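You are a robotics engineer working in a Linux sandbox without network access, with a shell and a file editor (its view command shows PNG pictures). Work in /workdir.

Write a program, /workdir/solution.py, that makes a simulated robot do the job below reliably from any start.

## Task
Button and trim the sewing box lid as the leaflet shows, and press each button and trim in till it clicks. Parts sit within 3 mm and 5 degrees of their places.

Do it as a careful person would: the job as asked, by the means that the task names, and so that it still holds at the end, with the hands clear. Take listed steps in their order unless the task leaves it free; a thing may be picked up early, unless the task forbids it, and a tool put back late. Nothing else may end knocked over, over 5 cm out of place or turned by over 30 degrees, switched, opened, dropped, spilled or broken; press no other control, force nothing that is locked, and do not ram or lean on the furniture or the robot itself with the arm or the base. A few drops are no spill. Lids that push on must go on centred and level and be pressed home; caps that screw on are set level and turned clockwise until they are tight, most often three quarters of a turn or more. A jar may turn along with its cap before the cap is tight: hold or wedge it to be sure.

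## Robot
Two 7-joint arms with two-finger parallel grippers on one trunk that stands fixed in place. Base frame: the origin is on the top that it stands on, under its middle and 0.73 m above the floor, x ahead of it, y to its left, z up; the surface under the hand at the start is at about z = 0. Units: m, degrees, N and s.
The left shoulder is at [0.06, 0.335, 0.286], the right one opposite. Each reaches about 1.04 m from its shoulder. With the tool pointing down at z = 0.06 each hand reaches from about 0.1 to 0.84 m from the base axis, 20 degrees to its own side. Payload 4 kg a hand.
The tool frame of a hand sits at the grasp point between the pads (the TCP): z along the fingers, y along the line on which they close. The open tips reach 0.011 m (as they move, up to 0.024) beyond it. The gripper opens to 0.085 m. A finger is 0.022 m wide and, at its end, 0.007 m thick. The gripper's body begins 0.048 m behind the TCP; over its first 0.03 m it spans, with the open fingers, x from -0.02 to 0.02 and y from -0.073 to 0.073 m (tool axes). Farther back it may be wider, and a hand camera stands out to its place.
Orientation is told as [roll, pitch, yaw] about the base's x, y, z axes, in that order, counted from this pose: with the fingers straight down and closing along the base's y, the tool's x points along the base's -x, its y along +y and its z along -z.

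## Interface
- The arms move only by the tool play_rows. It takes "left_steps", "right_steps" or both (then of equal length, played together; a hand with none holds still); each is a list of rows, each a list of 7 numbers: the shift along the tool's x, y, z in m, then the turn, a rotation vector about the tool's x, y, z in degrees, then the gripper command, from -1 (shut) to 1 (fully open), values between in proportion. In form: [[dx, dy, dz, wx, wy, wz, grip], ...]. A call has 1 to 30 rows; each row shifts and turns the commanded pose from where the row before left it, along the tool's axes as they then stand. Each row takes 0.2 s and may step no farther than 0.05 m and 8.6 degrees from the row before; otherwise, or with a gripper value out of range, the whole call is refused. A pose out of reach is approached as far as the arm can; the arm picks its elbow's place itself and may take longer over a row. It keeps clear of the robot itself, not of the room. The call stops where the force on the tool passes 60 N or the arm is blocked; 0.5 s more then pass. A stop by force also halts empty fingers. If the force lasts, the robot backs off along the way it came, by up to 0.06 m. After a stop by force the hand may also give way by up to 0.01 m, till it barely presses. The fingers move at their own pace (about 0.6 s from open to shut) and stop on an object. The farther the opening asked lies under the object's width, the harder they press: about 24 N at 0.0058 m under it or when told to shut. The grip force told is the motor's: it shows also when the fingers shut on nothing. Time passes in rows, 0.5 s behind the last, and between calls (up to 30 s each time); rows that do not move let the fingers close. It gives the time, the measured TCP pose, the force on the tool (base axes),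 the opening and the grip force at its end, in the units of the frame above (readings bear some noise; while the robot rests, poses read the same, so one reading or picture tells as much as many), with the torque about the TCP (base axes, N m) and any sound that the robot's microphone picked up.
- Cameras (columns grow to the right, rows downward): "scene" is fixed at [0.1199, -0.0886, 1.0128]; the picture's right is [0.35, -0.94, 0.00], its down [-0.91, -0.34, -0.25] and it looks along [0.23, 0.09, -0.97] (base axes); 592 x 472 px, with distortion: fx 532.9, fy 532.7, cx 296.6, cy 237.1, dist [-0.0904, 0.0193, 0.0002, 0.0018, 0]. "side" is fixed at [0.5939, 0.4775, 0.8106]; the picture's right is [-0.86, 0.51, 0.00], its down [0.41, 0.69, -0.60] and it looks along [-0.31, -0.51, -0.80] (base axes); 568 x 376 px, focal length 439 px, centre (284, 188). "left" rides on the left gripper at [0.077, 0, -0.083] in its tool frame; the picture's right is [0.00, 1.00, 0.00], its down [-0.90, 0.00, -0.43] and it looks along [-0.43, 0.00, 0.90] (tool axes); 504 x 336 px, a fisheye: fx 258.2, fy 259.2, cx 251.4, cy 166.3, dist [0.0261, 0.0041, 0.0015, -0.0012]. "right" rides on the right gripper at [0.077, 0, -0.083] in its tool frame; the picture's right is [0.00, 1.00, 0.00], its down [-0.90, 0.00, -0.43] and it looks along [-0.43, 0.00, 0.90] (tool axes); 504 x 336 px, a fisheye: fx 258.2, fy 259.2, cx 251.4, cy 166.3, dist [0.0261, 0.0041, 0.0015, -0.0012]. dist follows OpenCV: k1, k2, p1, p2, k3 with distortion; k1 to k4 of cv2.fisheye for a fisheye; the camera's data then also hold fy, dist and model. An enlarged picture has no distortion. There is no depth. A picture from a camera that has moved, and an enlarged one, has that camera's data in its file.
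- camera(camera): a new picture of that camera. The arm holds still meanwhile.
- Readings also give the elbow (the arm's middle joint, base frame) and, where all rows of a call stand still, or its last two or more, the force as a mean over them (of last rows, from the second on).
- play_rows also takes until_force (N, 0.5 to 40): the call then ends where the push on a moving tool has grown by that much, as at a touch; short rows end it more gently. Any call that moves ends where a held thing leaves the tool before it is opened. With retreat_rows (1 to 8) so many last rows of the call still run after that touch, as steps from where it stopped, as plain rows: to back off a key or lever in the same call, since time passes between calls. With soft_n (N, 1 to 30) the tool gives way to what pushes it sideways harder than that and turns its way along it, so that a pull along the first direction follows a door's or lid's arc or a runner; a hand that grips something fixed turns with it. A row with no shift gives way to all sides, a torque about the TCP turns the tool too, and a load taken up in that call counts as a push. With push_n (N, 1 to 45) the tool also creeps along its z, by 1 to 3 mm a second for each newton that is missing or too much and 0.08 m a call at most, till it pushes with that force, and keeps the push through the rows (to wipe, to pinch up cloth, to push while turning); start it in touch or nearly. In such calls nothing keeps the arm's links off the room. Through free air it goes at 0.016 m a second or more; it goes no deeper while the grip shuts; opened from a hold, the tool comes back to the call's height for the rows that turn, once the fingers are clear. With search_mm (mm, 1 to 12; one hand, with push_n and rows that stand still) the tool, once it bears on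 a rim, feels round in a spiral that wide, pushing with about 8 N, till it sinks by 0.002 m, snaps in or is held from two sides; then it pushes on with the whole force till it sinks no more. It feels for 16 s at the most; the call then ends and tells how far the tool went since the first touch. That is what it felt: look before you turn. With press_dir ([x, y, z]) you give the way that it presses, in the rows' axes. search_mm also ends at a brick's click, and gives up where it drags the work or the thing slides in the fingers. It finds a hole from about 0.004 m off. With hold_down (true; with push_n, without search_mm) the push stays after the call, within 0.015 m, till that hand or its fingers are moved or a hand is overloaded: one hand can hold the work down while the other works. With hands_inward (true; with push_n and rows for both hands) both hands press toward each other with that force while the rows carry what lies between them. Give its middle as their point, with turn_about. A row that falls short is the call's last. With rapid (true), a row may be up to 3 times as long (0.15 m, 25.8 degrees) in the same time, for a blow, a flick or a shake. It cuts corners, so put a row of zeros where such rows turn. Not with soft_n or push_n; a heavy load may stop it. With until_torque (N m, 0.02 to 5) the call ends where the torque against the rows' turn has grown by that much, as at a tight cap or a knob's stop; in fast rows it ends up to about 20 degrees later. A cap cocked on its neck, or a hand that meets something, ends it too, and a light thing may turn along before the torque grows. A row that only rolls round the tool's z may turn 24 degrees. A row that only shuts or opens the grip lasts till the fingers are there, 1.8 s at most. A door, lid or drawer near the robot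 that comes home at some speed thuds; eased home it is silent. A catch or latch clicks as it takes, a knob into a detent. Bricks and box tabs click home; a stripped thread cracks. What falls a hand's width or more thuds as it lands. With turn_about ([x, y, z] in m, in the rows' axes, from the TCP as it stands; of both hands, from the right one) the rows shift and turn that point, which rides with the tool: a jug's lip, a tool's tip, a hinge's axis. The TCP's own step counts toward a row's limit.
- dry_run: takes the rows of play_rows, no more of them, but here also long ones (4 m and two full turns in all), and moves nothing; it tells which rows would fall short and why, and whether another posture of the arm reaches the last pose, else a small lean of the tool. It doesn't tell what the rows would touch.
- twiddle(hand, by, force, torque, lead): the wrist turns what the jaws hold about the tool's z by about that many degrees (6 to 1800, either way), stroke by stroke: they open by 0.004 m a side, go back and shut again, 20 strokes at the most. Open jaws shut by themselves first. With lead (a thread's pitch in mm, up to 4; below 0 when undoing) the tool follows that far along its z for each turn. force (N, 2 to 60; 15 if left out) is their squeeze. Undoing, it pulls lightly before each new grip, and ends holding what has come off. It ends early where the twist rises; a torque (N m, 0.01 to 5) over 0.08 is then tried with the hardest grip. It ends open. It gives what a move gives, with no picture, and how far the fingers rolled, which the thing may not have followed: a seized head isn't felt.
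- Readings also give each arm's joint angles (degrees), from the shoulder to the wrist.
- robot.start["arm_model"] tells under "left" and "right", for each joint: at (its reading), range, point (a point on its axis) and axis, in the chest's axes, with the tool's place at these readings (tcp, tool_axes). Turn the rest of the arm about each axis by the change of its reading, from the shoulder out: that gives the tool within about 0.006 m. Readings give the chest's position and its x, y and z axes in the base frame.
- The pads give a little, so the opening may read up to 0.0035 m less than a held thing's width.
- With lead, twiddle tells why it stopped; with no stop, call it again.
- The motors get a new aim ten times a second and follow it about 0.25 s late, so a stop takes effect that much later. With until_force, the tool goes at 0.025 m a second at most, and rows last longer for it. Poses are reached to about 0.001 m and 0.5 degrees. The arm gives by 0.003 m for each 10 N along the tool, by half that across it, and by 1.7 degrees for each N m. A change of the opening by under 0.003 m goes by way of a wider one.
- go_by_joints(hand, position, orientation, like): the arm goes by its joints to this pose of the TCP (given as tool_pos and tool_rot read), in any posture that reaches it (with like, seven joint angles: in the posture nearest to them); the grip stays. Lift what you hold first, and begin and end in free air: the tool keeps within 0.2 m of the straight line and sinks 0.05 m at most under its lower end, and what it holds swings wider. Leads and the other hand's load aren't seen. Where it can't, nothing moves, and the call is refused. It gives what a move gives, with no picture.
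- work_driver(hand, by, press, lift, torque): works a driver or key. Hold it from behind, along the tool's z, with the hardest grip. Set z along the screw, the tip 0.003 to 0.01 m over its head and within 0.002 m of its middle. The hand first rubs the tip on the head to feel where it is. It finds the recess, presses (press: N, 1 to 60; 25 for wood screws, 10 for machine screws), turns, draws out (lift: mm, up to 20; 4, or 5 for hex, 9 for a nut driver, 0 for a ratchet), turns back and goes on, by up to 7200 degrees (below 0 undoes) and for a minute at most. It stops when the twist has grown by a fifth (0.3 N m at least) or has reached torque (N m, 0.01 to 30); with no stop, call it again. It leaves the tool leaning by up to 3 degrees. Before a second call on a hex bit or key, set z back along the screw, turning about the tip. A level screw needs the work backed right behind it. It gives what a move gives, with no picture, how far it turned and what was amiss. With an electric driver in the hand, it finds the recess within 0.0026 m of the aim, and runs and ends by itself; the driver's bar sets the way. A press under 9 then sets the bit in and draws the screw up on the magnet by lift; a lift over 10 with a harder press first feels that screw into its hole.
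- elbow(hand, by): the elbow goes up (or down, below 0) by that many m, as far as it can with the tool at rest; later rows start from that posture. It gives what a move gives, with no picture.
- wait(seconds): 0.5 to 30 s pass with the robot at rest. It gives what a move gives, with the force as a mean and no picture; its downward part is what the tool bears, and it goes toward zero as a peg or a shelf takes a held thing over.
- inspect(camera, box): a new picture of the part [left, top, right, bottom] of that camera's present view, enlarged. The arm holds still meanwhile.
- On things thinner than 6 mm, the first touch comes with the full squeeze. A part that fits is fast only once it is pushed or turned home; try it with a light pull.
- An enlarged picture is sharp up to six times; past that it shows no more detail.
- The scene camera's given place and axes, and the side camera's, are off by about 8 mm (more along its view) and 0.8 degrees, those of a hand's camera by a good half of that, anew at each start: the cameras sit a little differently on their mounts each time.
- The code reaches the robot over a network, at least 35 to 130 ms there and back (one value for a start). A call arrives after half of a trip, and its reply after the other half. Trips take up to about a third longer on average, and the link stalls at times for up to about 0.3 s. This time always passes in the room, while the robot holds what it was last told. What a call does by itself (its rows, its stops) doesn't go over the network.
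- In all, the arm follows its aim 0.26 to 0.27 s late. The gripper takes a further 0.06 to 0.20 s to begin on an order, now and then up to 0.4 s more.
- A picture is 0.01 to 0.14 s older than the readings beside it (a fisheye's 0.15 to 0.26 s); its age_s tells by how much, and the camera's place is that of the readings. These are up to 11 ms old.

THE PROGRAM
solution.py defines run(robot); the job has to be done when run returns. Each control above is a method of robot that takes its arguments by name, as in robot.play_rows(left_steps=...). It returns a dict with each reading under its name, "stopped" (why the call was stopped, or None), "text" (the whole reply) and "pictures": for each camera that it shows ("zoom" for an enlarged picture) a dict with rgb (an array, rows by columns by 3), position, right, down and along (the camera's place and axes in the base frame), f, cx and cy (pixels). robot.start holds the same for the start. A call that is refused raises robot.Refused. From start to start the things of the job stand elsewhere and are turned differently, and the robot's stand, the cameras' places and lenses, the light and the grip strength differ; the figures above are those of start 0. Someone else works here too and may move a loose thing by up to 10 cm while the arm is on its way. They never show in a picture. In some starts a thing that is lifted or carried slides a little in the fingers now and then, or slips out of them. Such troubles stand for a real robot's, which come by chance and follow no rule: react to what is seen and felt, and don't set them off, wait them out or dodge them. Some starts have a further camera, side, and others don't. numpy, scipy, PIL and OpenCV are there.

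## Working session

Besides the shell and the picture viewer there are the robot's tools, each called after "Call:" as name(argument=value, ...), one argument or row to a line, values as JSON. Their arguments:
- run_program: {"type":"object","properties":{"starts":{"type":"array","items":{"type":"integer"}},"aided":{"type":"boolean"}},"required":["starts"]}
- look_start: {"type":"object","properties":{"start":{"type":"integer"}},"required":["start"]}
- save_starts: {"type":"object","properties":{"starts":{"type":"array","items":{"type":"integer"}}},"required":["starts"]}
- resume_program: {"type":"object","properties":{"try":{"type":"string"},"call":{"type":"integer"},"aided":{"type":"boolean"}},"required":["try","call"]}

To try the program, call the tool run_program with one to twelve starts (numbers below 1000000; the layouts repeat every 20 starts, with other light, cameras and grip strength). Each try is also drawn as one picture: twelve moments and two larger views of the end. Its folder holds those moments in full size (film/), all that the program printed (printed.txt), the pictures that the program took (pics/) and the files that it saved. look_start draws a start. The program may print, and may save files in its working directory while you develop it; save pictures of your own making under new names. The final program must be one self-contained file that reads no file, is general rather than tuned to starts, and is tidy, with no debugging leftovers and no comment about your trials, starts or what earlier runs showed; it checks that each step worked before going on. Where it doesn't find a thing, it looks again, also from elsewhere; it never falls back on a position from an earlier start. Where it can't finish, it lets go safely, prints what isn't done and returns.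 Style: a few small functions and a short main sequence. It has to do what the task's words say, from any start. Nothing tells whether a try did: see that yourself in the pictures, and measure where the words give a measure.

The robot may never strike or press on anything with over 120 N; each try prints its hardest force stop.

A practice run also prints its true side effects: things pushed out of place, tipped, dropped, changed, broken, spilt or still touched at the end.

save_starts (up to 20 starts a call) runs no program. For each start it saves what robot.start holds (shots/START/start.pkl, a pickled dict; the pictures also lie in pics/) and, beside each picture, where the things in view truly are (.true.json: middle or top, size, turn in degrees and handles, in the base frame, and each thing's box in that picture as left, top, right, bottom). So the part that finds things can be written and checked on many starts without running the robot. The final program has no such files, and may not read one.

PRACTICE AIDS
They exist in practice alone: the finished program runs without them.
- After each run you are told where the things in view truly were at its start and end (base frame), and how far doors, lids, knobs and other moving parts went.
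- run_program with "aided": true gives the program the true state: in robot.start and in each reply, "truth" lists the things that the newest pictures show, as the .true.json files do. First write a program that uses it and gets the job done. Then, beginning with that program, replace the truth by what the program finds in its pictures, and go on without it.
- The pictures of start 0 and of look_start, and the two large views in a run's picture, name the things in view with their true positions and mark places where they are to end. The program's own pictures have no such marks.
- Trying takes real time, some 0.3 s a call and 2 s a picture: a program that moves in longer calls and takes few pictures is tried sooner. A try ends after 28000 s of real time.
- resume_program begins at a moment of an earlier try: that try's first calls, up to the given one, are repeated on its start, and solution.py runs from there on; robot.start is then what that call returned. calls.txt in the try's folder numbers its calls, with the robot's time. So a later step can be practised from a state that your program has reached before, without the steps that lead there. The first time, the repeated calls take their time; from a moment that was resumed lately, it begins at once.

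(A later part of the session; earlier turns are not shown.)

```bash
cd /workdir && cat src/a_*.py src/b_*.py src/c_*.py src/d_*.py
```

```text
"""Buttons and trims the sewing box lid in the leaflet's order.

Poses are 4 x 4 matrices in the base frame. A part's frame sits in the middle
of its underside, with z along its pins and, for a trim, x along its length.
"""
import itertools
from contextlib import suppress

import cv2
import numpy as np
from numpy.linalg import inv, norm
from scipy import ndimage
from scipy.optimize import least_squares
from scipy.spatial import ConvexHull
from scipy.spatial.transform import Rotation

MM = 0.001
X, Y, Z = np.eye(3)
DOWN = np.diag([-1.0, 1.0, -1.0, 1.0])


class Setback(Exception):
    """A step did not work; the job goes on from a fresh look."""


class NotFound(Setback):
    """A closer look does not show the part."""


class Blocked(Setback):
    """An arm cannot get to a pose."""


# ---------------------------------------------------------------- geometry

def unit(v):
    return v / np.maximum(norm(v, axis=-1, keepdims=True), 1e-12)


def angle(a, b):
    return np.degrees(np.arccos(np.clip(unit(a) @ unit(b), -1, 1)))


def shift(v):
    pose = np.eye(4)
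    pose[:len(v), 3] = v
    return pose


def turn(degrees):
    """The rotation by a rotation vector in degrees."""
    pose = np.eye(4)
    pose[:3, :3] = cv2.Rodrigues(np.radians(degrees))[0]
    return pose


def swing(a, b):
    """The shortest rotation that takes direction a to b."""
    return turn(unit(np.cross(a, b)) * angle(a, b))


def about(point, rotation):
    return shift(point) @ rotation @ shift(-point)


def facing(point, eye):
    """A pose at the point whose z looks at the eye."""
    return shift(point) @ swing(Z, eye - point + 1e-6 * X)


def rotvec(pose):
    return Rotation.from_matrix(pose[:3, :3]).as_rotvec(degrees=True)


def roll_pitch_yaw(pose):
    yaw = yaw_of(pose[:, 0])
    rest = turn(-Z * yaw) @ pose
    return np.array([yaw_of([rest[1, 1], -rest[1, 2]]), yaw_of([rest[0, 0], -rest[2, 0]]), yaw])


def flat(x, y, yaw):
    return shift([x, y]) @ turn(Z * yaw)


def apply(pose, points):
    return points @ pose[:3, :3].T + pose[:3, 3]


def heading(degrees):
    return turn(Z * degrees)[:3, 0]


def slant(azimuth, degrees):
    """The direction that leans by so many degrees from straight up toward the azimuth."""
    return turn(heading(azimuth + 90) * degrees)[:3, 2]


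def yaw_of(direction):
    return np.degrees(np.arctan2(direction[1], direction[0]))


def grid(xs, ys, zs):
    """All combinations of coordinates given in mm, as points in m."""
    return np.array(list(itertools.product(xs, ys, zs)), float) * MM


def rings(profile, count):
    """Points on circles about z, each given as (radius, z) in mm."""
    around = np.linspace(0, 2 * np.pi, count, endpoint=False)
    return np.array([(r * np.cos(a), r * np.sin(a), z) for r, z in profile for a in around]) * MM


def cheapest_first(options):
    """The options whose cost, their first item, is finite."""
    return sorted((option for option in options if option[0] < np.inf), key=lambda option: option[0])


def solid(points):
    return np.unique(ConvexHull(points).equations.round(6), axis=0)


def clearance(points, solids):
    """How far the nearest of the points keeps from the convex solids."""
    return min((points @ s[:, :3].T + s[:, 3]).max(1).min() for s in solids)


def is_hidden(point, eye, solids):
    return clearance(np.linspace(point, eye, 100), solids) < 8 * MM


# ---------------------------------------------------------------- the kit

FRAME = np.array([260, 190, 26]) * MM
PAD = np.array([206, 136, 34.5]) * MM


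class Kind:
    """A kind of part: a convex body, its pins, and marks whose outlines show in pictures."""

    def __init__(self, name, body, tips, marks):
        self.name, self.body, self.tips = name, body, tips
        self.size, self.extremes = np.ptp(body, axis=0), np.vstack([body, tips])
        self.is_button = len(tips) == 1
        self.least_match = 0.16 if self.is_button else 0.07
        pin = rings([(1.9, -tips[0, 2] / MM), (1.9, -2), (1, 0)], 8)
        self.marks = marks + [pin + tip for tip in tips]

    def middle(self, pose):
        return apply(pose, -Z * self.size[2] / 2)


def button(colour):
    profile = [(9.8, 0), (10.8, -1.2), (10.8, -9.3), (8.2, -11.6), (3.5, -13)]
    creases = [rings([(10.7, -1)], 32), rings([(10.6, -9.3)], 32)]
    return Kind(f"{colour} button", rings(profile, 32), grid([0], [0], [14]), creases)


def trim(name, half, pin, pitch):
    faces = [grid([-half, half], [-7, 7], [z]) for z in (0, -10)]
    heads = [rings([(4.3, -10.2)], 12) + X * i * pitch * MM for i in (-5, 0, 5)]
    return Kind(f"{name} trim", np.vstack(faces), grid([-pin, pin], [0], [9]), faces + heads)


YELLOW, CREAM = button("yellow"), button("cream")
LONG, SHORT = trim("long", 123, 92, 11.58), trim("short", 73.8, 50, 11.08)


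class Seat:
    """The place of one part, in the lid's frame."""

    def __init__(self, kind, x, y, yaw=0):
        self.kind, self.done = kind, False
        self.pose = shift(np.array([x, y, 28 if kind.is_button else 26]) * MM) @ turn(Z * yaw) @ DOWN
        self.holes = apply(self.pose, kind.tips * [1, 1, 0])

    def covers(self, points, margin):
        return (abs(apply(inv(self.pose), points)) < self.kind.size / 2 + margin)[..., :2].all(-1)


def lid_heights(seats, points):
    """How high the lid, with the parts that are in it, stands under points given in its frame."""
    on_pad, on_frame = ((abs(points[:, :2]) < size / 2 + 0.5 * MM).all(1) for size in (PAD[:2], FRAME[:2]))
    heights = np.select([on_pad, on_frame], [PAD[2], FRAME[2]])
    for seat in seats:
        if seat.kind.is_button:
            heights[seat.covers(points, 7 * MM)] = seat.pose[2, 3]
        if seat.done:
            heights[seat.covers(points, 1 * MM)] = seat.pose[2, 3] + seat.kind.size[2]
    return heights


def leaflet_steps():
    return [[Seat(YELLOW, x, y) for x, y in ((0, -42), (0, 42), (-35, 0), (35, 0))],
            [Seat(CREAM, x, y) for x in (-70, 70) for y in (-42, 42)],
            [Seat(LONG, 0, y) for y in (-83, 83)],
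            [Seat(SHORT, x, 0, 90) for x in (-118, 118)]]


# ---------------------------------------------------------------- pictures

def shades(rgb):
    """Log brightness and the log ratios R/G and G/B, which shadows leave as they are."""
    r, g, b = cv2.split(np.log(cv2.GaussianBlur(np.float32(rgb), (0, 0), 1) + 3))
    return np.dstack([(r + g) / 2, r - g, g - b])


def ramp(image, zero, one):
    return np.float32(np.clip((image - zero) / (one - zero), 0, 1))


class Picture:
    def __init__(self, data):
        self.rgb = data["rgb"]
        self.pose = shift(data["position"])
        self.pose[:3, :3] = np.column_stack([data["right"], data["down"], data["along"]])
        self.focal = np.array([data["f"], data.get("fy", data["f"])])
        self.centre = np.array([data["cx"], data["cy"]]) - 0.5
        self.model, self.dist = data.get("model"), data.get("dist")
        tints, self.cast = shades(self.rgb[::3, ::3]).reshape(-1, 3) * [0, 1, 1], np.zeros(3)
        for spread in (0.2, 0.12, 0.08):
            self.cast = np.median([self.cast, *tints[norm(tints - self.cast, axis=1) < spread][::5]], 0)

    @property
    def eye(self):
        return self.pose[:3, 3]

    def project(self, points):
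        q = (points - self.eye) @ self.pose[:3, :3]
        xy = q[..., :2] / np.maximum(q[..., 2:], 1e-3)
        r = np.maximum(norm(xy, axis=-1, keepdims=True), 1e-9)
        if self.model:
            t = np.arctan(r) if self.model == "fisheye" else r
            xy = xy * t / r * (1 + self.dist[0] * t ** 2 + self.dist[1] * t ** 4)
        return xy * self.focal + self.centre


class Camera:
    """Whoever knows better where the camera is corrects view.pose; enlarged pictures follow it."""

    def __init__(self, robot, name):
        self.robot, self.name = robot, name
        self.view = Picture(robot.camera(camera=name)["pictures"][name])

    def zoom(self, point, radius):
        """An enlarged picture of what lies within radius of the point."""
        rim = apply(facing(point, self.view.eye), rings([(radius / MM, 0)], 16))
        pixels = np.clip(self.view.project(rim), 0, self.view.rgb.shape[1::-1])
        if np.ptp(pixels, axis=0).min() < 12:
            raise Setback(f"the {self.name} camera does not see that place")
        box = [int(v) for v in (*pixels.min(0), *pixels.max(0))]
        picture = Picture(self.robot.inspect(camera=self.name, box=box)["pictures"]["zoom"])
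        picture.pose = self.view.pose
        return picture


class Patch:
    """A square of a picture, redrawn true to scale in the xy plane of a pose."""

    def __init__(self, picture, pose, reach, step):
        self.eye, self.pose, self.step, self.middle = picture.eye, pose, step, round(reach / step)
        self.points = self.place(np.dstack(np.meshgrid(*[np.arange(2 * self.middle + 1)] * 2)))
        pixels = np.float32(picture.project(self.points))
        self.seen = ((pixels > 0) & (pixels + 1 < picture.rgb.shape[1::-1])).all(-1)
        rgb = cv2.remap(np.float32(picture.rgb), pixels, None, cv2.INTER_LINEAR, None, cv2.BORDER_REPLICATE)
        self.light, self.red, self.yellow = cv2.split(np.float32(shades(rgb) - picture.cast))

    def place(self, pixels):
        return ((pixels - self.middle) * self.step) @ self.pose[:3, :2].T + self.pose[:3, 3]

    def pixels(self, points):
        eye, points = apply(inv(self.pose), self.eye), apply(inv(self.pose), points)
        return (eye + (points - eye) * eye[2] / (eye[2] - points[..., 2:]))[..., :2] / self.step + self.middle

    def disc(self, radius):
        ticks = np.arange(-int(radius / self.step), int(radius / self.step) + 1)
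        return np.uint8(np.hypot(ticks, ticks[:, None]) < radius / self.step)

    def spots(self, mask, radius):
        """For each pixel, how well the mask there makes a lone disc, up to 1."""
        inner, outer = self.disc(radius), self.disc(1.5 * radius)
        within, around = (cv2.filter2D(np.float32(mask * self.seen), -1, np.float32(d)) for d in (inner, outer))
        return within / inner.sum() - (around - within) / (outer.sum() - inner.sum())

    def peak(self, image):
        weights = np.maximum(image - 0.7 * image.max(), 0) + 1e-12
        return np.tensordot(weights, self.points) / weights.sum()

    def rectangles(self, mask):
        """Pose, length, width and filled share of the rectangle round each region."""
        for contour in cv2.findContours(np.uint8(mask & self.seen), cv2.RETR_EXTERNAL, cv2.CHAIN_APPROX_SIMPLE)[0]:
            middle, (a, b), yaw = cv2.minAreaRect(contour)
            if min(a, b) > 3:
                pose = shift(self.place(np.array(middle))) @ turn(Z * (yaw + 90 * (b > a)))
                yield pose, max(a, b) * self.step, min(a, b) * self.step, cv2.contourArea(contour) / (a * b)

    def edges(self):
        """Complex numbers: up to 1 in size on any clear edge, at twice the angle of its normal."""
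        slopes = [weight * (cv2.Sobel(channel, cv2.CV_32F, 1, 0) + 1j * cv2.Sobel(channel, cv2.CV_32F, 0, 1))
                  for weight, channel in ((1, self.light), (4, self.red), (4, self.yellow))]
        strongest = ndimage.maximum_filter(sum(abs(s) ** 2 for s in slopes), 7)
        return sum(s ** 2 for s in slopes) / (strongest + 0.1) * self.seen


# ---------------------------------------------------------------- the lid in pictures

def find_pad(picture, around):
    """A rough pose of the lid, from its teal pad."""
    patch = Patch(picture, shift([*around[:2], 30 * MM]), 0.5, 1.5 * MM)
    teal = cv2.morphologyEx(cv2.medianBlur(np.uint8(patch.red < -0.35), 5), cv2.MORPH_CLOSE, patch.disc(14 * MM))
    for pose, length, width, filled in patch.rectangles(teal):
        if abs(length - PAD[0]) < 18 * MM and abs(width - PAD[1]) < 14 * MM and filled > 0.75:
            return flat(*pose[:2, 3], yaw_of(pose[:, 0]) % 180)
    raise Setback("the lid is not in view")


def find_holes(picture, lid, seats):
    """Each open hole as its place on the lid and its line of sight in the camera's axes."""
    for seat in seats:
        radius = 7.5 * MM if seat.kind.is_button else 3.6 * MM
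        for hole in seat.holes:
            patch = Patch(picture, lid @ shift(hole), radius + 6 * MM, 0.3 * MM)
            brass, dark = ramp(patch.red, -0.5, -0.1), ramp(np.median(patch.light) - patch.light, 0.05, 0.35)
            score = patch.spots(brass if seat.kind.is_button else dark, radius)
            found = patch.peak(score)
            if score.max() > 0.55 and norm(found - patch.pose[:3, 3]) < 6 * MM:
                yield hole, apply(inv(picture.pose), found)


def fit_lid(pictures, around, seats):
    """The lid's pose and, from several pictures, the error of their camera's mount."""
    rough = [find_pad(picture, around) for picture in pictures]
    found = [(p.pose, *hole) for p, lid in zip(pictures, rough) for hole in find_holes(p, lid, seats)]
    if len(found) < max(2 * len(pictures), 2):
        raise Setback("the lid's holes are not in view")
    cameras, holes, sights = map(np.array, zip(*found))

    def poses(x):
        return rough[-1] @ flat(x[0] * MM, x[1] * MM, x[2]), shift(x[3:6] * MM) @ turn(x[6:])

    def misses(x):
        lid, error = poses(x)
        seen = ((inv(cameras @ error) @ lid) @ np.c_[holes, np.ones(len(holes))][..., None])[:, :3, 0]
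        return np.r_[np.cross(seen, unit(sights)).ravel() / MM, x[3:] * (0.01 if len(pictures) > 1 else 1000)]

    fit = least_squares(misses, np.zeros(9), loss="soft_l1", f_scale=0.2)
    if np.median(abs(fit.fun[:-6])) > 0.5:
        raise Setback("the lid's holes do not agree")
    return poses(fit.x)


def find_leaflet(picture, lid):
    """The leaflet's stand, its neighbour and the wall as solids, from the two big drawings of the lid."""
    patch = Patch(picture, shift([*lid[:2, 3], 60 * MM]), 0.6, 2 * MM)
    drawings = [(length * width, pose[:3, 3]) for pose, length, width, _ in patch.rectangles(patch.red < -0.25)
                if 0.07 < length < 0.17 and width > 0.025]
    for (_, a), (_, b) in itertools.combinations(sorted(drawings, key=lambda drawing: -drawing[0]), 2):
        if abs(norm(b - a) - 0.152) < 0.012:
            right, left = sorted([a, b], key=lambda middle: middle[1])
            stand = flat(*right[:2], yaw_of(left - right) - 87.5) @ shift([-35 * MM, 125 * MM])
            shapes = [np.vstack([grid([0, 193], ends, [0]), grid([152], ends, [267])])
                      for ends in ([-213, 213], [420, 900])] + [grid([215, 400], [-900, 900], [0, 900])]
            return [solid(apply(stand, shape)) for shape in shapes]
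    raise Setback("the leaflet is not in view")
```

```bash
cd /workdir && cat src/e_*.py src/f_*.py
```

```text
# ---------------------------------------------------------------- parts in pictures

def greyness(patch):
    return ramp(np.hypot(patch.red - 0.03, patch.yellow - 0.04), 0.2, 0.13) * patch.seen


def coloured(patch, kind):
    """From 0 to 1, how well each pixel has the colour of that kind of part."""
    if kind is YELLOW:
        return ramp(patch.yellow - patch.red, 0.2, 0.35) * ramp(patch.red, 0, 0.1)
    if kind is CREAM:
        return greyness(patch)
    vivid = ramp(patch.red + patch.yellow / 2, 0.5, 0.72)
    under_glare = 0.6 * ramp(patch.red - patch.yellow / 2, 0.15, 0.23)
    return np.maximum(vivid, under_glare) * ramp(patch.yellow - patch.red / 4, -0.03, 0.03)


def button_sightings(patch, kind):
    mask = coloured(patch, kind)
    if kind is CREAM:  # a little lighter and warmer than the grey table round it
        tone, blur = patch.light + 2 * (patch.red + patch.yellow), 15 * MM / patch.step
        table = ndimage.gaussian_filter(tone * mask, blur) / (ndimage.gaussian_filter(mask, blur) + 1e-6)
        mask = mask * ramp(tone - table, 0.03, 0.2)
    return patch.spots(mask, 10.5 * MM), np.zeros(mask.shape)


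def trim_sightings(patch, kind):
    """For each pixel, how well a bar of the trim's size is centred there, and at which yaw."""
    def moved(image, distance, axis):
        return np.roll(image, round(distance / patch.step), axis)

    mask, length, scores = coloured(patch, kind) * patch.seen, kind.size[0], []
    for yaw in range(0, 180, 2):
        upright = cv2.getRotationMatrix2D((patch.middle, patch.middle), yaw, 1)
        band = cv2.blur(cv2.warpAffine(mask, upright, mask.shape), [round(s * MM / patch.step) | 1 for s in (24, 7)])
        ridge = band - (moved(band, 14 * MM, 0) + moved(band, -14 * MM, 0)) / 2
        along = [moved(ridge, d, 1) for d in np.linspace(-1, 1, 9) * (length / 2 - 12 * MM)]
        beyond = [moved(ridge, side * (length / 2 + 14 * MM), 1) for side in (-1, 1)]
        score = np.mean(along, 0) - np.std(along, 0) - np.max(beyond, 0).clip(0)
        scores.append(cv2.warpAffine(score, upright, mask.shape, flags=cv2.WARP_INVERSE_MAP))
    return np.max(scores, 0), 2.0 * np.argmax(scores, 0)


def sightings(picture, kind, around, reach):
    """(score, rough pose of its middle) for whatever looks like such a part, the best first."""
    patch = Patch(picture, shift(around), reach + kind.size[0] / 2, 1 * MM if kind.is_button else 1.5 * MM)
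    scores, yaws = (button_sightings if kind.is_button else trim_sightings)(patch, kind)
    found = []
    while scores.max() > 0.3:
        best = np.unravel_index(scores.argmax(), scores.shape)
        found.append((scores[best], shift(patch.points[best]) @ turn(Z * yaws[best]) @ DOWN))
        scores[(abs(apply(inv(found[-1][1]), patch.points)) < kind.size / 2 + 6 * MM).all(-1)] = 0
    return found


class Outline:
    """The edges in one picture, to be matched with a part's outline."""

    def __init__(self, picture, kind, middle):
        self.kind = kind
        self.patch = Patch(picture, facing(middle, picture.eye), kind.size[0] / 2 + 35 * MM,
                           0.3 * MM if kind.is_button else 0.45 * MM)
        self.edges, self.colour = self.patch.edges(), ramp(coloured(self.patch, kind), -0.3, 0.6)

    def trace(self, corners):
        """Points round a convex shape's silhouette, their pixels and their outward normals."""
        corners = corners[cv2.convexHull(np.float32(self.patch.pixels(corners)), returnPoints=False)[:, 0]]
        following = np.roll(corners, -1, 0)
        sides = (self.patch.pixels(following) - self.patch.pixels(corners)) @ [1, 1j]
        counts = np.r_[0, np.cumsum((abs(sides) * self.patch.step / (2 * MM)) ** 0.7)]
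        side, share = np.divmod(np.interp(np.arange(0.5, counts[-1]), counts, range(len(counts))), 1)
        side = side.astype(int)
        points = corners[side] + (following - corners)[side] * share[:, None]
        return points, self.patch.pixels(points) @ [1, 1j], -1j * sides[side] / abs(sides[side])

    def visible(self, pose):
        """The traces of the body and of the marks that it does not hide."""
        traces = [self.trace(apply(pose, self.kind.body))]
        _, rim, outward = traces[0]
        from_below = (self.patch.eye - pose[:3, 3]) @ pose[:3, 2] > 0
        for mark in self.kind.marks:
            trace = self.trace(apply(pose, mark))
            outside = ((trace[1][:, None] - rim) / outward).real.max(1)
            shown = (abs(outside) if from_below == (mark[0, 2] > -5 * MM) else outside) > 2
            traces.append([part[shown] for part in trace])
        return *map(np.concatenate, zip(*traces)), len(rim)

    def match(self, pose, reach):
        """For each outline point: how a twist moves it, how far off its edge is and how clear that is."""
        def read(image, pixels):
            return ndimage.map_coordinates(image, [pixels.imag, pixels.real], order=1)

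        points, pixels, normals, rim = self.visible(pose)
        offsets = np.linspace(-2, 2, 25) * reach
        probes = pixels[:, None] + normals[:, None] * offsets / self.patch.step
        clear = (read(self.edges, probes) / normals[:, None] ** 2).real * np.exp(-(offsets / reach) ** 2 / 2)
        clear[:rim] *= read(self.colour, (probes - 3 * normals[:, None])[:rim])
        across = np.array([(self.patch.pixels(points + axis * self.patch.step) @ [1, 1j] - pixels) / normals
                           for axis in (X, Y, Z)]).real.T
        moves = np.c_[across, np.cross(points - self.kind.middle(pose), across)]
        return moves, offsets[clear.argmax(1)], clear.max(1).clip(0)


def refine(outlines, pose, reaches):
    """Draws the pose to the edges near its outlines; returns how well they match, and the pose."""
    kind = outlines[0].kind
    for reach in np.array(reaches) * MM:
        moves, offsets, clear = map(np.concatenate, zip(*(outline.match(pose, reach) for outline in outlines)))
        twist = np.zeros(6)
        for _ in range(3):
            weighted = moves.T * clear / (1 + ((offsets - moves @ twist) * 2 / reach) ** 2)
            twist = np.linalg.solve(weighted @ moves + np.diag([0.1] * 3 + [1e-5] * 3), weighted @ offsets)
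        pose = shift(twist[:3]) @ about(kind.middle(pose), turn(np.degrees(twist[3:]))) @ pose
    match = (clear - 0.25).sum() * MM / kind.size[:2].sum() / len(outlines)
    pierces_table = apply(pose, kind.extremes)[:, 2].min() < -3.5 * MM
    return match - pierces_table * kind.least_match, pose


def ways_to_lie(kind, finely):
    """Turns and shifts of a part about its middle."""
    if kind.is_button:
        return [turn(heading(azimuth) * lean) for lean in range(0, 181, 45)
                for azimuth in range(0, 360, 45 if lean % 180 else 360)]
    if finely:
        return [shift(X * along * MM) @ turn(X * roll) for along in range(-12, 13, 6) for roll in range(0, 360, 45)]
    return [turn(Y * pitch) @ turn(X * roll) for pitch in range(-27, 28, 9) for roll in range(0, 360, 90)]


def fit_part(pictures, kind, sighting):
    """The best match and its pose, of all ways to lie along the first picture's line of sight."""
    eye, middle = pictures[0].eye, sighting[:3, 3]
    outlines = [Outline(picture, kind, middle) for picture in pictures]
    underside = shift(Z * kind.size[2] / 2)
    seeds = [shift((eye - middle) * (z - middle[2]) / (eye - middle)[2]) @ sighting for z in np.arange(7, 58, 8) * MM]
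    for finely in (False, True):
        fits = [(0, seed @ way @ underside) for seed in seeds for way in ways_to_lie(kind, finely)]
        for reaches, kept in (((4, 3, 2), 14), ((2, 1.5, 1, 1, 0.7), 4), ((0.7, 0.5, 0.5, 0.5, 0.4), 2)):
            fits = sorted((refine(outlines, pose, reaches) for _, pose in fits), key=lambda fit: -fit[0])[:kept]
        seeds = [pose @ inv(underside) for _, pose in fits]
    return fits[0]


# ---------------------------------------------------------------- arms

SHOULDER = np.array([0.06, 0.335, 0.286])
UPPER_ARM, FOREARM, WRIST = 0.4208, 0.3143, 0.3095
FULL_OPENING = 85 * MM
TIP = 24 * MM  # how far the fingertips reach beyond the TCP
CRUISE = 0.33  # a height at which the hand clears the leaflets
PARKED = np.array([-40, 5, 0, 100, 0, 75])
FINGER = np.vstack([
    grid(np.linspace(-11, 11, 5), [0, 7], [24, 20]), grid([-11, 0, 11], [0, 7], [14, 7, 0, -7]),
    grid([-8, 0, 8], [13], [17, 5, -7]), grid([-17, 0, 17], [0, 15, 31], [-16, -30])])
HAND_BODY = np.vstack([
    grid([-20, 0, 20], [-68, -45, 45, 68], [-55, -76]),
    grid([-55, -40], [-16, 0, 16], [-78, -98, -117]),
    grid([66], [-16, 16], [-90]), grid([89], [-16, 0, 16], [-80]), grid([99], [-16, 0, 16], [-102]),
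    grid([50, 80], [-45, 0, 45], [-138, -160]),
    rings([(39, z) for z in range(-98, -220, -30)] + [(48, z) for z in range(-240, -350, -35)], 12)])
TRUNK = [solid(rings([(50, 0), (50, 60)], 12)),
         solid(grid([-120, 80], [-29, 29], [82, 108])),
         solid(np.vstack([grid([-20, 20], [-20, 20], [60]), grid([-140, -80], [-20, 20], [700])])),
         *(solid(rings([(55, 0), (55, 340)], 12) + SHOULDER * [1, side, 0]) for side in (1, -1))]


def finger_points(opening):
    one = FINGER + Y * opening / 2
    return np.vstack([one, one * [1, -1, 1]])


class Arm:
    """One arm with its gripper and camera."""

    def __init__(self, robot, name, obstacles):
        self.robot, self.name, self.obstacles = robot, name, obstacles
        self.mirror = np.diag([1.0, 1.0 if name == "left" else -1.0, 1.0, 1.0])
        self.opening = FULL_OPENING
        self.kind, self.hold = None, None  # what it holds, and that part's pose in the tool frame
        self.sounds = ""
        self.rest()
        self.camera = Camera(robot, name)
        self.mount = inv(self.pose) @ self.camera.view.pose

    def read(self, reply):
        name = self.name
        self.pose = shift(reply[f"{name}_tool_pos"])
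        self.pose[:3, :3] = Rotation.from_euler("xyz", reply[f"{name}_tool_rot"], degrees=True).as_matrix()
        self.pose = self.pose @ DOWN
        self.joints = np.array(reply[f"{name}_joint angles"])
        self.force = np.array(reply[f"{name}_ft_force"])
        self.width = reply[f"{name}_gripper_width"]
        self.sounds += str(reply.get("heard", ""))
        if self.kind and self.width < 1.5 * MM:
            lost, self.kind = self.kind, None
            raise Setback(f"the {lost.name} slipped out of the fingers")
        return reply["stopped"]

    def rest(self):
        self.read(self.robot.wait(seconds=0.5))

    def posture(self, pose):
        """Joint angles for the pose with the elbow up, or None if out of reach."""
        pose = self.mirror @ pose @ self.mirror
        wrist = apply(pose, -WRIST * Z) - SHOULDER
        span = norm(wrist)
        if not 0.27 < span < 0.715:
            return None
        azimuth = np.degrees(np.arctan2(wrist[1], wrist[0]))
        lift = np.degrees(np.arccos((UPPER_ARM ** 2 + span ** 2 - FOREARM ** 2) / (2 * UPPER_ARM * span)))
        bend = np.degrees(np.arccos((span ** 2 - UPPER_ARM ** 2 - FOREARM ** 2) / (2 * UPPER_ARM * FOREARM)))
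        lean = angle(wrist, Z) - lift
        hand = (turn(Z * azimuth) @ turn(Y * (lean + bend))).T @ pose
        roll = (np.degrees(np.arctan2(hand[1, 2], hand[0, 2])) + 180) % 360 - 180
        if abs(roll) > 125:
            roll -= 180 * np.sign(roll)
        hand = turn(-Z * roll) @ hand
        pitch = np.degrees(np.arctan2(hand[0, 2], hand[2, 2]))
        spin = np.degrees(np.arctan2(-hand[1, 0], -hand[1, 1]))
        if abs(azimuth) > 110 or abs(pitch) > 110 or abs(spin) > 165:
            return None
        return np.array([-azimuth, lean, 0, bend, roll, pitch, spin])

    def pose_at(self, joints):
        a, b, c, d, e, f, g = joints
        chain = (shift(SHOULDER) @ turn(-Z * a) @ turn(Y * b) @ turn(Z * c) @ shift(UPPER_ARM * Z) @ turn(Y * d)
                 @ turn(Z * e) @ shift(FOREARM * Z) @ turn(Y * f) @ turn(Z * (g - 180)) @ shift(WRIST * Z))
        return self.mirror @ chain @ self.mirror

    def effort(self, *poses):
        """Degrees that the busiest joint turns on the way to any of the poses."""
        return max(np.inf if q is None else abs(q - self.joints).max() for q in map(self.posture, poses))

    def room(self, pose):
        """Free space round the hand and its load, above all that lies on the table."""
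        load = [apply(self.hold, self.kind.extremes)] if self.kind else []
        points = apply(pose, np.vstack([HAND_BODY, finger_points(self.width), *load]))
        return min(clearance(points, self.obstacles), points[:, 2].min() - 45 * MM)

    def is_clear(self, start, goal):
        ends = min(self.room(self.pose_at(start)), self.room(self.pose_at(goal)), 25 * MM)
        return all(self.room(self.pose_at(q)) > ends - 4 * MM for q in np.linspace(start, goal, 25))

    def by_joints(self, pose):
        joints = self.posture(pose)
        if joints is None:
            raise Blocked("the place is out of reach")
        angles = roll_pitch_yaw(pose @ DOWN)
        try:
            stopped = self.read(self.robot.go_by_joints(
                hand=self.name, position=pose[:3, 3].tolist(), orientation=angles.tolist(), like=joints.tolist()))
        except self.robot.Refused as refusal:
            stopped = str(refusal)
        if stopped:
            raise Blocked(stopped)

    def travel(self, pose):
        """Goes to the pose through free air, by way of higher places if need be."""
        def detours(end):
            inward = X * (np.clip(end[0, 3], 0.22, 0.42) - end[0, 3])
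            steps = (0.05 * Z, 0.05 * Z + inward, (CRUISE - end[2, 3]) * Z)
            return [[]] + [[shift(step) @ end] for step in steps]

        routes = [a + b + [pose] for a in detours(self.pose) for b in detours(pose)]
        for route in sorted(routes, key=len):
            postures = [self.joints] + [self.posture(p) for p in route]
            if all(q is not None for q in postures) and all(map(self.is_clear, postures, postures[1:])):
                for stop in route:
                    self.by_joints(stop)
                return
        raise Blocked("there is no free way")

    @property
    def is_parked(self):
        return np.abs(PARKED - self.joints[:6]).max() < 20

    def park(self):
        if not self.is_parked:
            self.travel(self.pose_at([*PARKED, np.clip(self.joints[6], -60, 60)]))

    @property
    def grip_order(self):
        return float(2 * self.opening / FULL_OPENING - 1)

    def play(self, steps, **options):
        rows = [[*map(float, step), self.grip_order] for step in steps]
        return self.read(self.robot.play_rows(**{f"{self.name}_steps": rows}, **options))

    def line(self, pose, step=20 * MM, **options):
        """Moves straight to the pose; returns why it stopped early, if it did."""
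        change = inv(self.pose) @ pose
        way, spin = change[:3, 3], rotvec(change)
        count = int(min(max(norm(way) / step, norm(spin) / 6), 27)) + 1
        steps = [[*apply(turn(-spin * i / count), way / count), *(spin / count)] for i in range(count)]
        return self.play(steps + [[0] * 6] * 2, **options)

    def check_reach(self, pose):
        """Asks the robot whether the straight way to the pose is within reach and clear of its own body."""
        change = inv(self.pose) @ pose
        row = [*change[:3, 3].tolist(), *rotvec(change).tolist(), self.grip_order]
        if "every row is in reach" not in self.robot.dry_run(**{f"{self.name}_steps": [row]})["text"]:
            raise Blocked("the place is out of reach")

    def settle(self, pose, **options):
        """Moves straight to the pose and corrects what the arm misses."""
        for _ in range(4):
            stopped = self.line(pose, **options)
            if stopped or norm((self.pose - pose)[:3, 3]) < 0.7 * MM:
                return stopped
        return None

    def rise(self, height=105 * MM):
        if self.pose[2, 3] < height:
            self.line(shift(Z * (height - self.pose[2, 3])) @ self.pose, step=10 * MM)

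    def jaws(self, opening):
        self.opening = opening
        self.play([[0] * 6])

    @property
    def eye(self):
        return apply(self.pose, self.mount[:3, 3])

    def zoom(self, point, radius):
        self.rest()
        self.camera.view.pose = self.pose @ self.mount
        return self.camera.zoom(point, radius)

    def viewpoints(self, point, radius, direction, distance, yaws=range(0, 360, 15)):
        """Poses, as upright as can be, from which the camera sees the point past the fingers."""
        spread = min(np.degrees(np.arctan(radius / distance)), 23)
        for yaw in yaws:
            upright = turn(Z * yaw) @ DOWN
            x, y, z = sight = apply(upright.T, -direction)
            ahead = np.clip(np.degrees(np.arctan2(-x, z)), spread - 10.5, 35.5 - spread)
            aside = np.clip(np.degrees(np.arcsin(y)), spread - 40, 40 - spread)
            attitude = upright @ swing(apply(turn(-Y * ahead) @ turn(-X * aside), Z), sight)
            pose = shift(point + direction * distance) @ attitude @ shift(-self.mount[:3, 3])
            if self.posture(pose) is not None and self.room(pose) > 25 * MM:
                yield pose

    def look(self, point, radius, direction=Z, distances=(0.3, 0.36, 0.42), **options):
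        """A picture of the point from the given direction, or None if the arm can't get there."""
        for distance in distances:
            if is_hidden(point, point + direction * distance, self.obstacles):
                break
            for pose in sorted(self.viewpoints(point, radius, direction, distance, **options), key=self.effort)[:3]:
                with suppress(Blocked):
                    self.travel(pose)
                    return self.zoom(point, radius)
        return None
```

```bash
cd /workdir && cat src/g_*.py
```

```text
# ---------------------------------------------------------------- looking about

class Bench:
    """The robot and what it knows of its workplace."""

    def __init__(self, robot, seats):
        self.seats, self.lid, self.obstacles = seats, None, list(TRUNK)
        self.arms = [Arm(robot, name, self.obstacles) for name in ("left", "right")]
        self.scene = Camera(robot, "scene")
        self.false_leads, self.failed_grasps = [], []

    def other(self, arm):
        return self.arms[arm is self.arms[0]]

    def open_seats(self):
        return [seat for seat in self.seats if not seat.done]

    def arm_for(self, point):
        """The arm that works best at the point; the other one makes way."""
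        def strain(arm):
            distance = norm((point - apply(arm.mirror, SHOULDER))[:2])
            return distance + (distance < 0.3)

        arm = min(self.arms, key=strain)
        self.other(arm).park()
        return arm

    def park(self):
        for arm in self.arms:
            with suppress(Blocked):
                arm.park()

    def scene_views(self):
        self.park()
        for place in grid([360], [-100, -350, 150], [20]):
            yield self.scene.zoom(place, 0.32), place, 0.32

    def hand_views(self):
        for place in grid([160, 340, 520], range(400, -700, -200), [20]).reshape(3, -1, 3).swapaxes(0, 1).reshape(-1, 3):
            picture = self.arm_for(place).look(place, 0.22, distances=(0.42, 0.36))
            if picture:
                yield picture, place, 0.14

    def seek_lid(self):
        for picture, place, _ in itertools.chain(self.scene_views(), self.hand_views()):
            with suppress(Setback):
                return find_pad(picture, place)
        raise Setback("the lid is nowhere to be seen")

    def seek_leaflet(self):
        """Adds the leaflet to the obstacles; returns the arm that saw it, and the picture."""
        for arm, aside, lean in itertools.product(reversed(self.arms), (-0.06, 0.1, -0.2), (30, 15)):
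            self.other(arm).park()
            picture = arm.look(self.lid[:3, 3] + [0.2, aside, 0.06], 0.25, slant(180, lean), (0.45, 0.52))
            if picture:
                with suppress(Setback):
                    self.obstacles += find_leaflet(picture, self.lid)
                    return arm, picture
        raise Setback("the leaflet is nowhere to be seen")

    def get_ready(self):
        """Finds the lid and the leaflet, and sets all cameras right on the lid."""
        for arm in self.arms:
            arm.rise(CRUISE)
        self.lid = self.seek_lid()
        scout, leaflet = self.seek_leaflet()
        viewpoint = scout.pose
        for arm in (scout, self.other(scout)):
            self.measure_lid(arm, calibrate=True)
        leaflet.pose = viewpoint @ scout.mount
        with suppress(Setback):
            self.obstacles[:] = TRUNK + find_leaflet(leaflet, self.lid)
        self.park()
        with suppress(Setback):
            seen = find_pad(self.scene.zoom(self.lid[:3, 3], 0.22), self.lid[:3, 3])
            self.scene.view.pose = self.lid @ inv(seen) @ self.scene.view.pose

    def measure_lid(self, arm, calibrate=False):
        """Measures the lid's pose with an empty hand; to calibrate, also where that hand's camera sits."""
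        side = arm.mirror[1, 1]
        for attempt in range(3):
            views = [(slant(120 * attempt, 10 * attempt), range(0, 360, 15))]
            if calibrate:
                views = [(slant(azimuth * side, lean), np.array([-15, 0, 15]) + yaw * side) for azimuth, lean, yaw in
                         ((0, 0, 0), (90, 18, 0), (200, 18, 90), (270, 18, 180), (90, 15, 180))]
            self.other(arm).park()
            middle = self.lid[:3, 3] + 27 * MM * Z
            pictures = [arm.look(middle, 0.16, direction, (0.36 - 0.09 * (i % 2), 0.32, 0.41), yaws=yaws)
                        for i, (direction, yaws) in enumerate(views)]
            with suppress(Setback):
                self.lid, error = fit_lid([p for p in pictures if p], middle, self.open_seats())
                arm.mount = arm.mount @ error
                return
            self.lid = self.seek_lid()
        raise Setback("the lid cannot be measured")

    def sees_hole(self, arm, seat):
        """Whether the seat's hole that is nearest to the arm's camera is where it should be."""
        hole = min(apply(self.lid, seat.holes), key=lambda place: norm(place - arm.eye))
        picture = arm.zoom(hole, 30 * MM)
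        return any(norm(apply(picture.pose, seen) - hole) < 1.8 * MM for _, seen in find_holes(picture, self.lid, [seat]))

    def loose_parts(self, kind, picture, around, reach):
        """Sightings other than drawings and seated parts; eyelets and earlier false leads count for less."""
        found = []
        for score, pose in sightings(picture, kind, around, reach):
            place = pose[:3, 3]
            sight = apply(inv(self.lid), place + (picture.eye - place) * 14 * MM / (picture.eye - place)[2])
            seats = [seat for seat in self.seats if seat.covers(sight, 2 * MM)]
            is_seated = any(seat.done and seat.kind.is_button == kind.is_button and
                            (kind.is_button or abs(inv(self.lid @ seat.pose) @ pose)[0, 0] > 0.99) for seat in seats)
            doubts = sum(norm((place - miss)[:2]) < 25 * MM for miss in self.false_leads) + (kind is YELLOW and any(seats))
            if not is_seated and not is_hidden(place, picture.eye, self.obstacles):
                found.append((score - 0.12 * doubts, pose))
        return found

    def survey(self, kind):
        """Places where such parts seem to lie, the likeliest first."""
        with suppress(Setback):
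            self.measure_lid(self.arm_for(self.lid[:3, 3]))
        leads, places = [], []
        for views in (self.scene_views(), self.hand_views()):
            leads += [(score, pose[:3, 3]) for view in views for score, pose in self.loose_parts(kind, *view)]
            leads.sort(key=lambda lead: -lead[0])
            if leads and leads[0][0] > (0.5 if kind.is_button else 0.35) + 0.03 * len(self.false_leads):
                break
        for score, place in leads:
            if score > leads[0][0] - 0.2 and all(norm(place - known) > 20 * MM for known in places):
                places.append(place)
        return places

    def spot(self, kind, place):
        """The arm that looks down on the part at or near the place, its picture, and the sighting."""
        for _ in range(3):
            arm, place = self.arm_for(place), np.array([*place[:2], 20 * MM])
            overview = arm.look(place, 0.13 + kind.size[0] / 6, distances=(0.3 + kind.size[0] / 4, 0.42))
            found = overview and self.loose_parts(kind, overview, place, 0.12)
            if not found:
                raise NotFound(f"there is no {kind.name} at that place")
            _, sighting = max(found, key=lambda f: f[0] - 3 * norm(f[1][:3, 3] - place))
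            if norm(sighting[:3, 3] - place) < 30 * MM:
                break
            place = sighting[:3, 3]
        return arm, overview, sighting

    def examine(self, kind, place):
        """The pose of the part at or near the place, and the ground round it."""
        arm, overview, sighting = self.spot(kind, place)
        place, radius = sighting[:3, 3], kind.size[0] / 2 + 25 * MM
        pictures, taken = [arm.zoom(place, radius)], []
        first = yaw_of(-place if kind.is_button else sighting[:, 0]) + 20 * (len(self.false_leads) % 3)
        for lean, aside in itertools.product((32, 20), (90, -90, 45, -45, 135, -135, 0)):
            direction = slant(first + aside, lean)
            if len(taken) < 2 and all(angle(direction, d) > 35 for d in taken):
                picture = arm.look(place, radius, direction, np.array([0.24, 0.3, 0.38]) + kind.size[0] / 3)
                if picture:
                    pictures.append(picture)
                    taken.append(direction)
        match, pose = fit_part(pictures, kind, sighting)
        if not taken or match < kind.least_match or any(seat.done for seat in self.seats_holding(kind, pose)):
            raise NotFound(f"what lies there is no loose {kind.name}")
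        return levelled(kind, pose), Ground(overview, place, apply(pose, kind.body))

    def seats_holding(self, kind, pose):
        """The seat, if any, whose holes have all the pins of a part in this pose."""
        tips = apply(inv(self.lid) @ pose, kind.tips)
        return [seat for seat in self.seats
                if norm(tips[:, None] - apply(seat.pose, seat.kind.tips), axis=-1).min(1).max() < 4.5 * MM]


def levelled(kind, pose):
    """The pose with its y level, and without a lean that is too small to be told from noise."""
    if kind.is_button:
        axis = min([pose[:3, 2], Z, -Z], key=lambda a: angle(a, pose[:3, 2]) + 4.5 * any(a[:2]))
        attitude = turn(Z * yaw_of(axis)) @ turn(Y * angle(axis, Z))
    else:
        roll = (np.degrees(np.arctan2(pose[2, 1], pose[2, 2])) + 45) % 90 - 45
        attitude = shift(-pose[:3, 3]) @ pose @ turn(-X * roll * (abs(roll) < 12))
    return shift(kind.middle(pose)) @ attitude @ shift(Z * kind.size[2] / 2)


class Ground:
    """How high things may stand round a place, judged by their colours from above."""

    def __init__(self, picture, place, ignored=None):
        self.patch = patch = Patch(picture, shift([*place[:2], 12 * MM]), 0.2, 1 * MM)
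        wood = np.hypot(patch.red - 0.23, patch.yellow - 0.33) < 0.12
        heights = np.select([~patch.seen, greyness(patch) > 0.5, wood], [36, 0, 20], 36).astype(np.uint8)
        heights[cv2.dilate(np.uint8(button_sightings(patch, CREAM)[0] > 0.55), patch.disc(10 * MM)) > 0] = 36
        if ignored is not None:
            outline = cv2.convexHull(np.int32(patch.pixels(ignored).round()))
            cv2.polylines(cv2.fillConvexPoly(heights, outline, 0), [outline], True, 0, 4)
        heights = cv2.dilate(cv2.medianBlur(heights, 5), patch.disc(2.5 * MM))
        self.heights = ndimage.gaussian_filter(heights * MM, 3)

    def risk(self, points):
        """About the depth in cm to which the points may dip into things."""
        columns, rows = ((points - self.patch.pose[:3, 3])[:, :2] / self.patch.step + self.patch.middle).T
        depths = ndimage.map_coordinates(self.heights, [rows, columns], order=1, cval=36 * MM) - points[:, 2]
        return np.sort(depths.clip(0))[-6:].mean() / (10 * MM)
```

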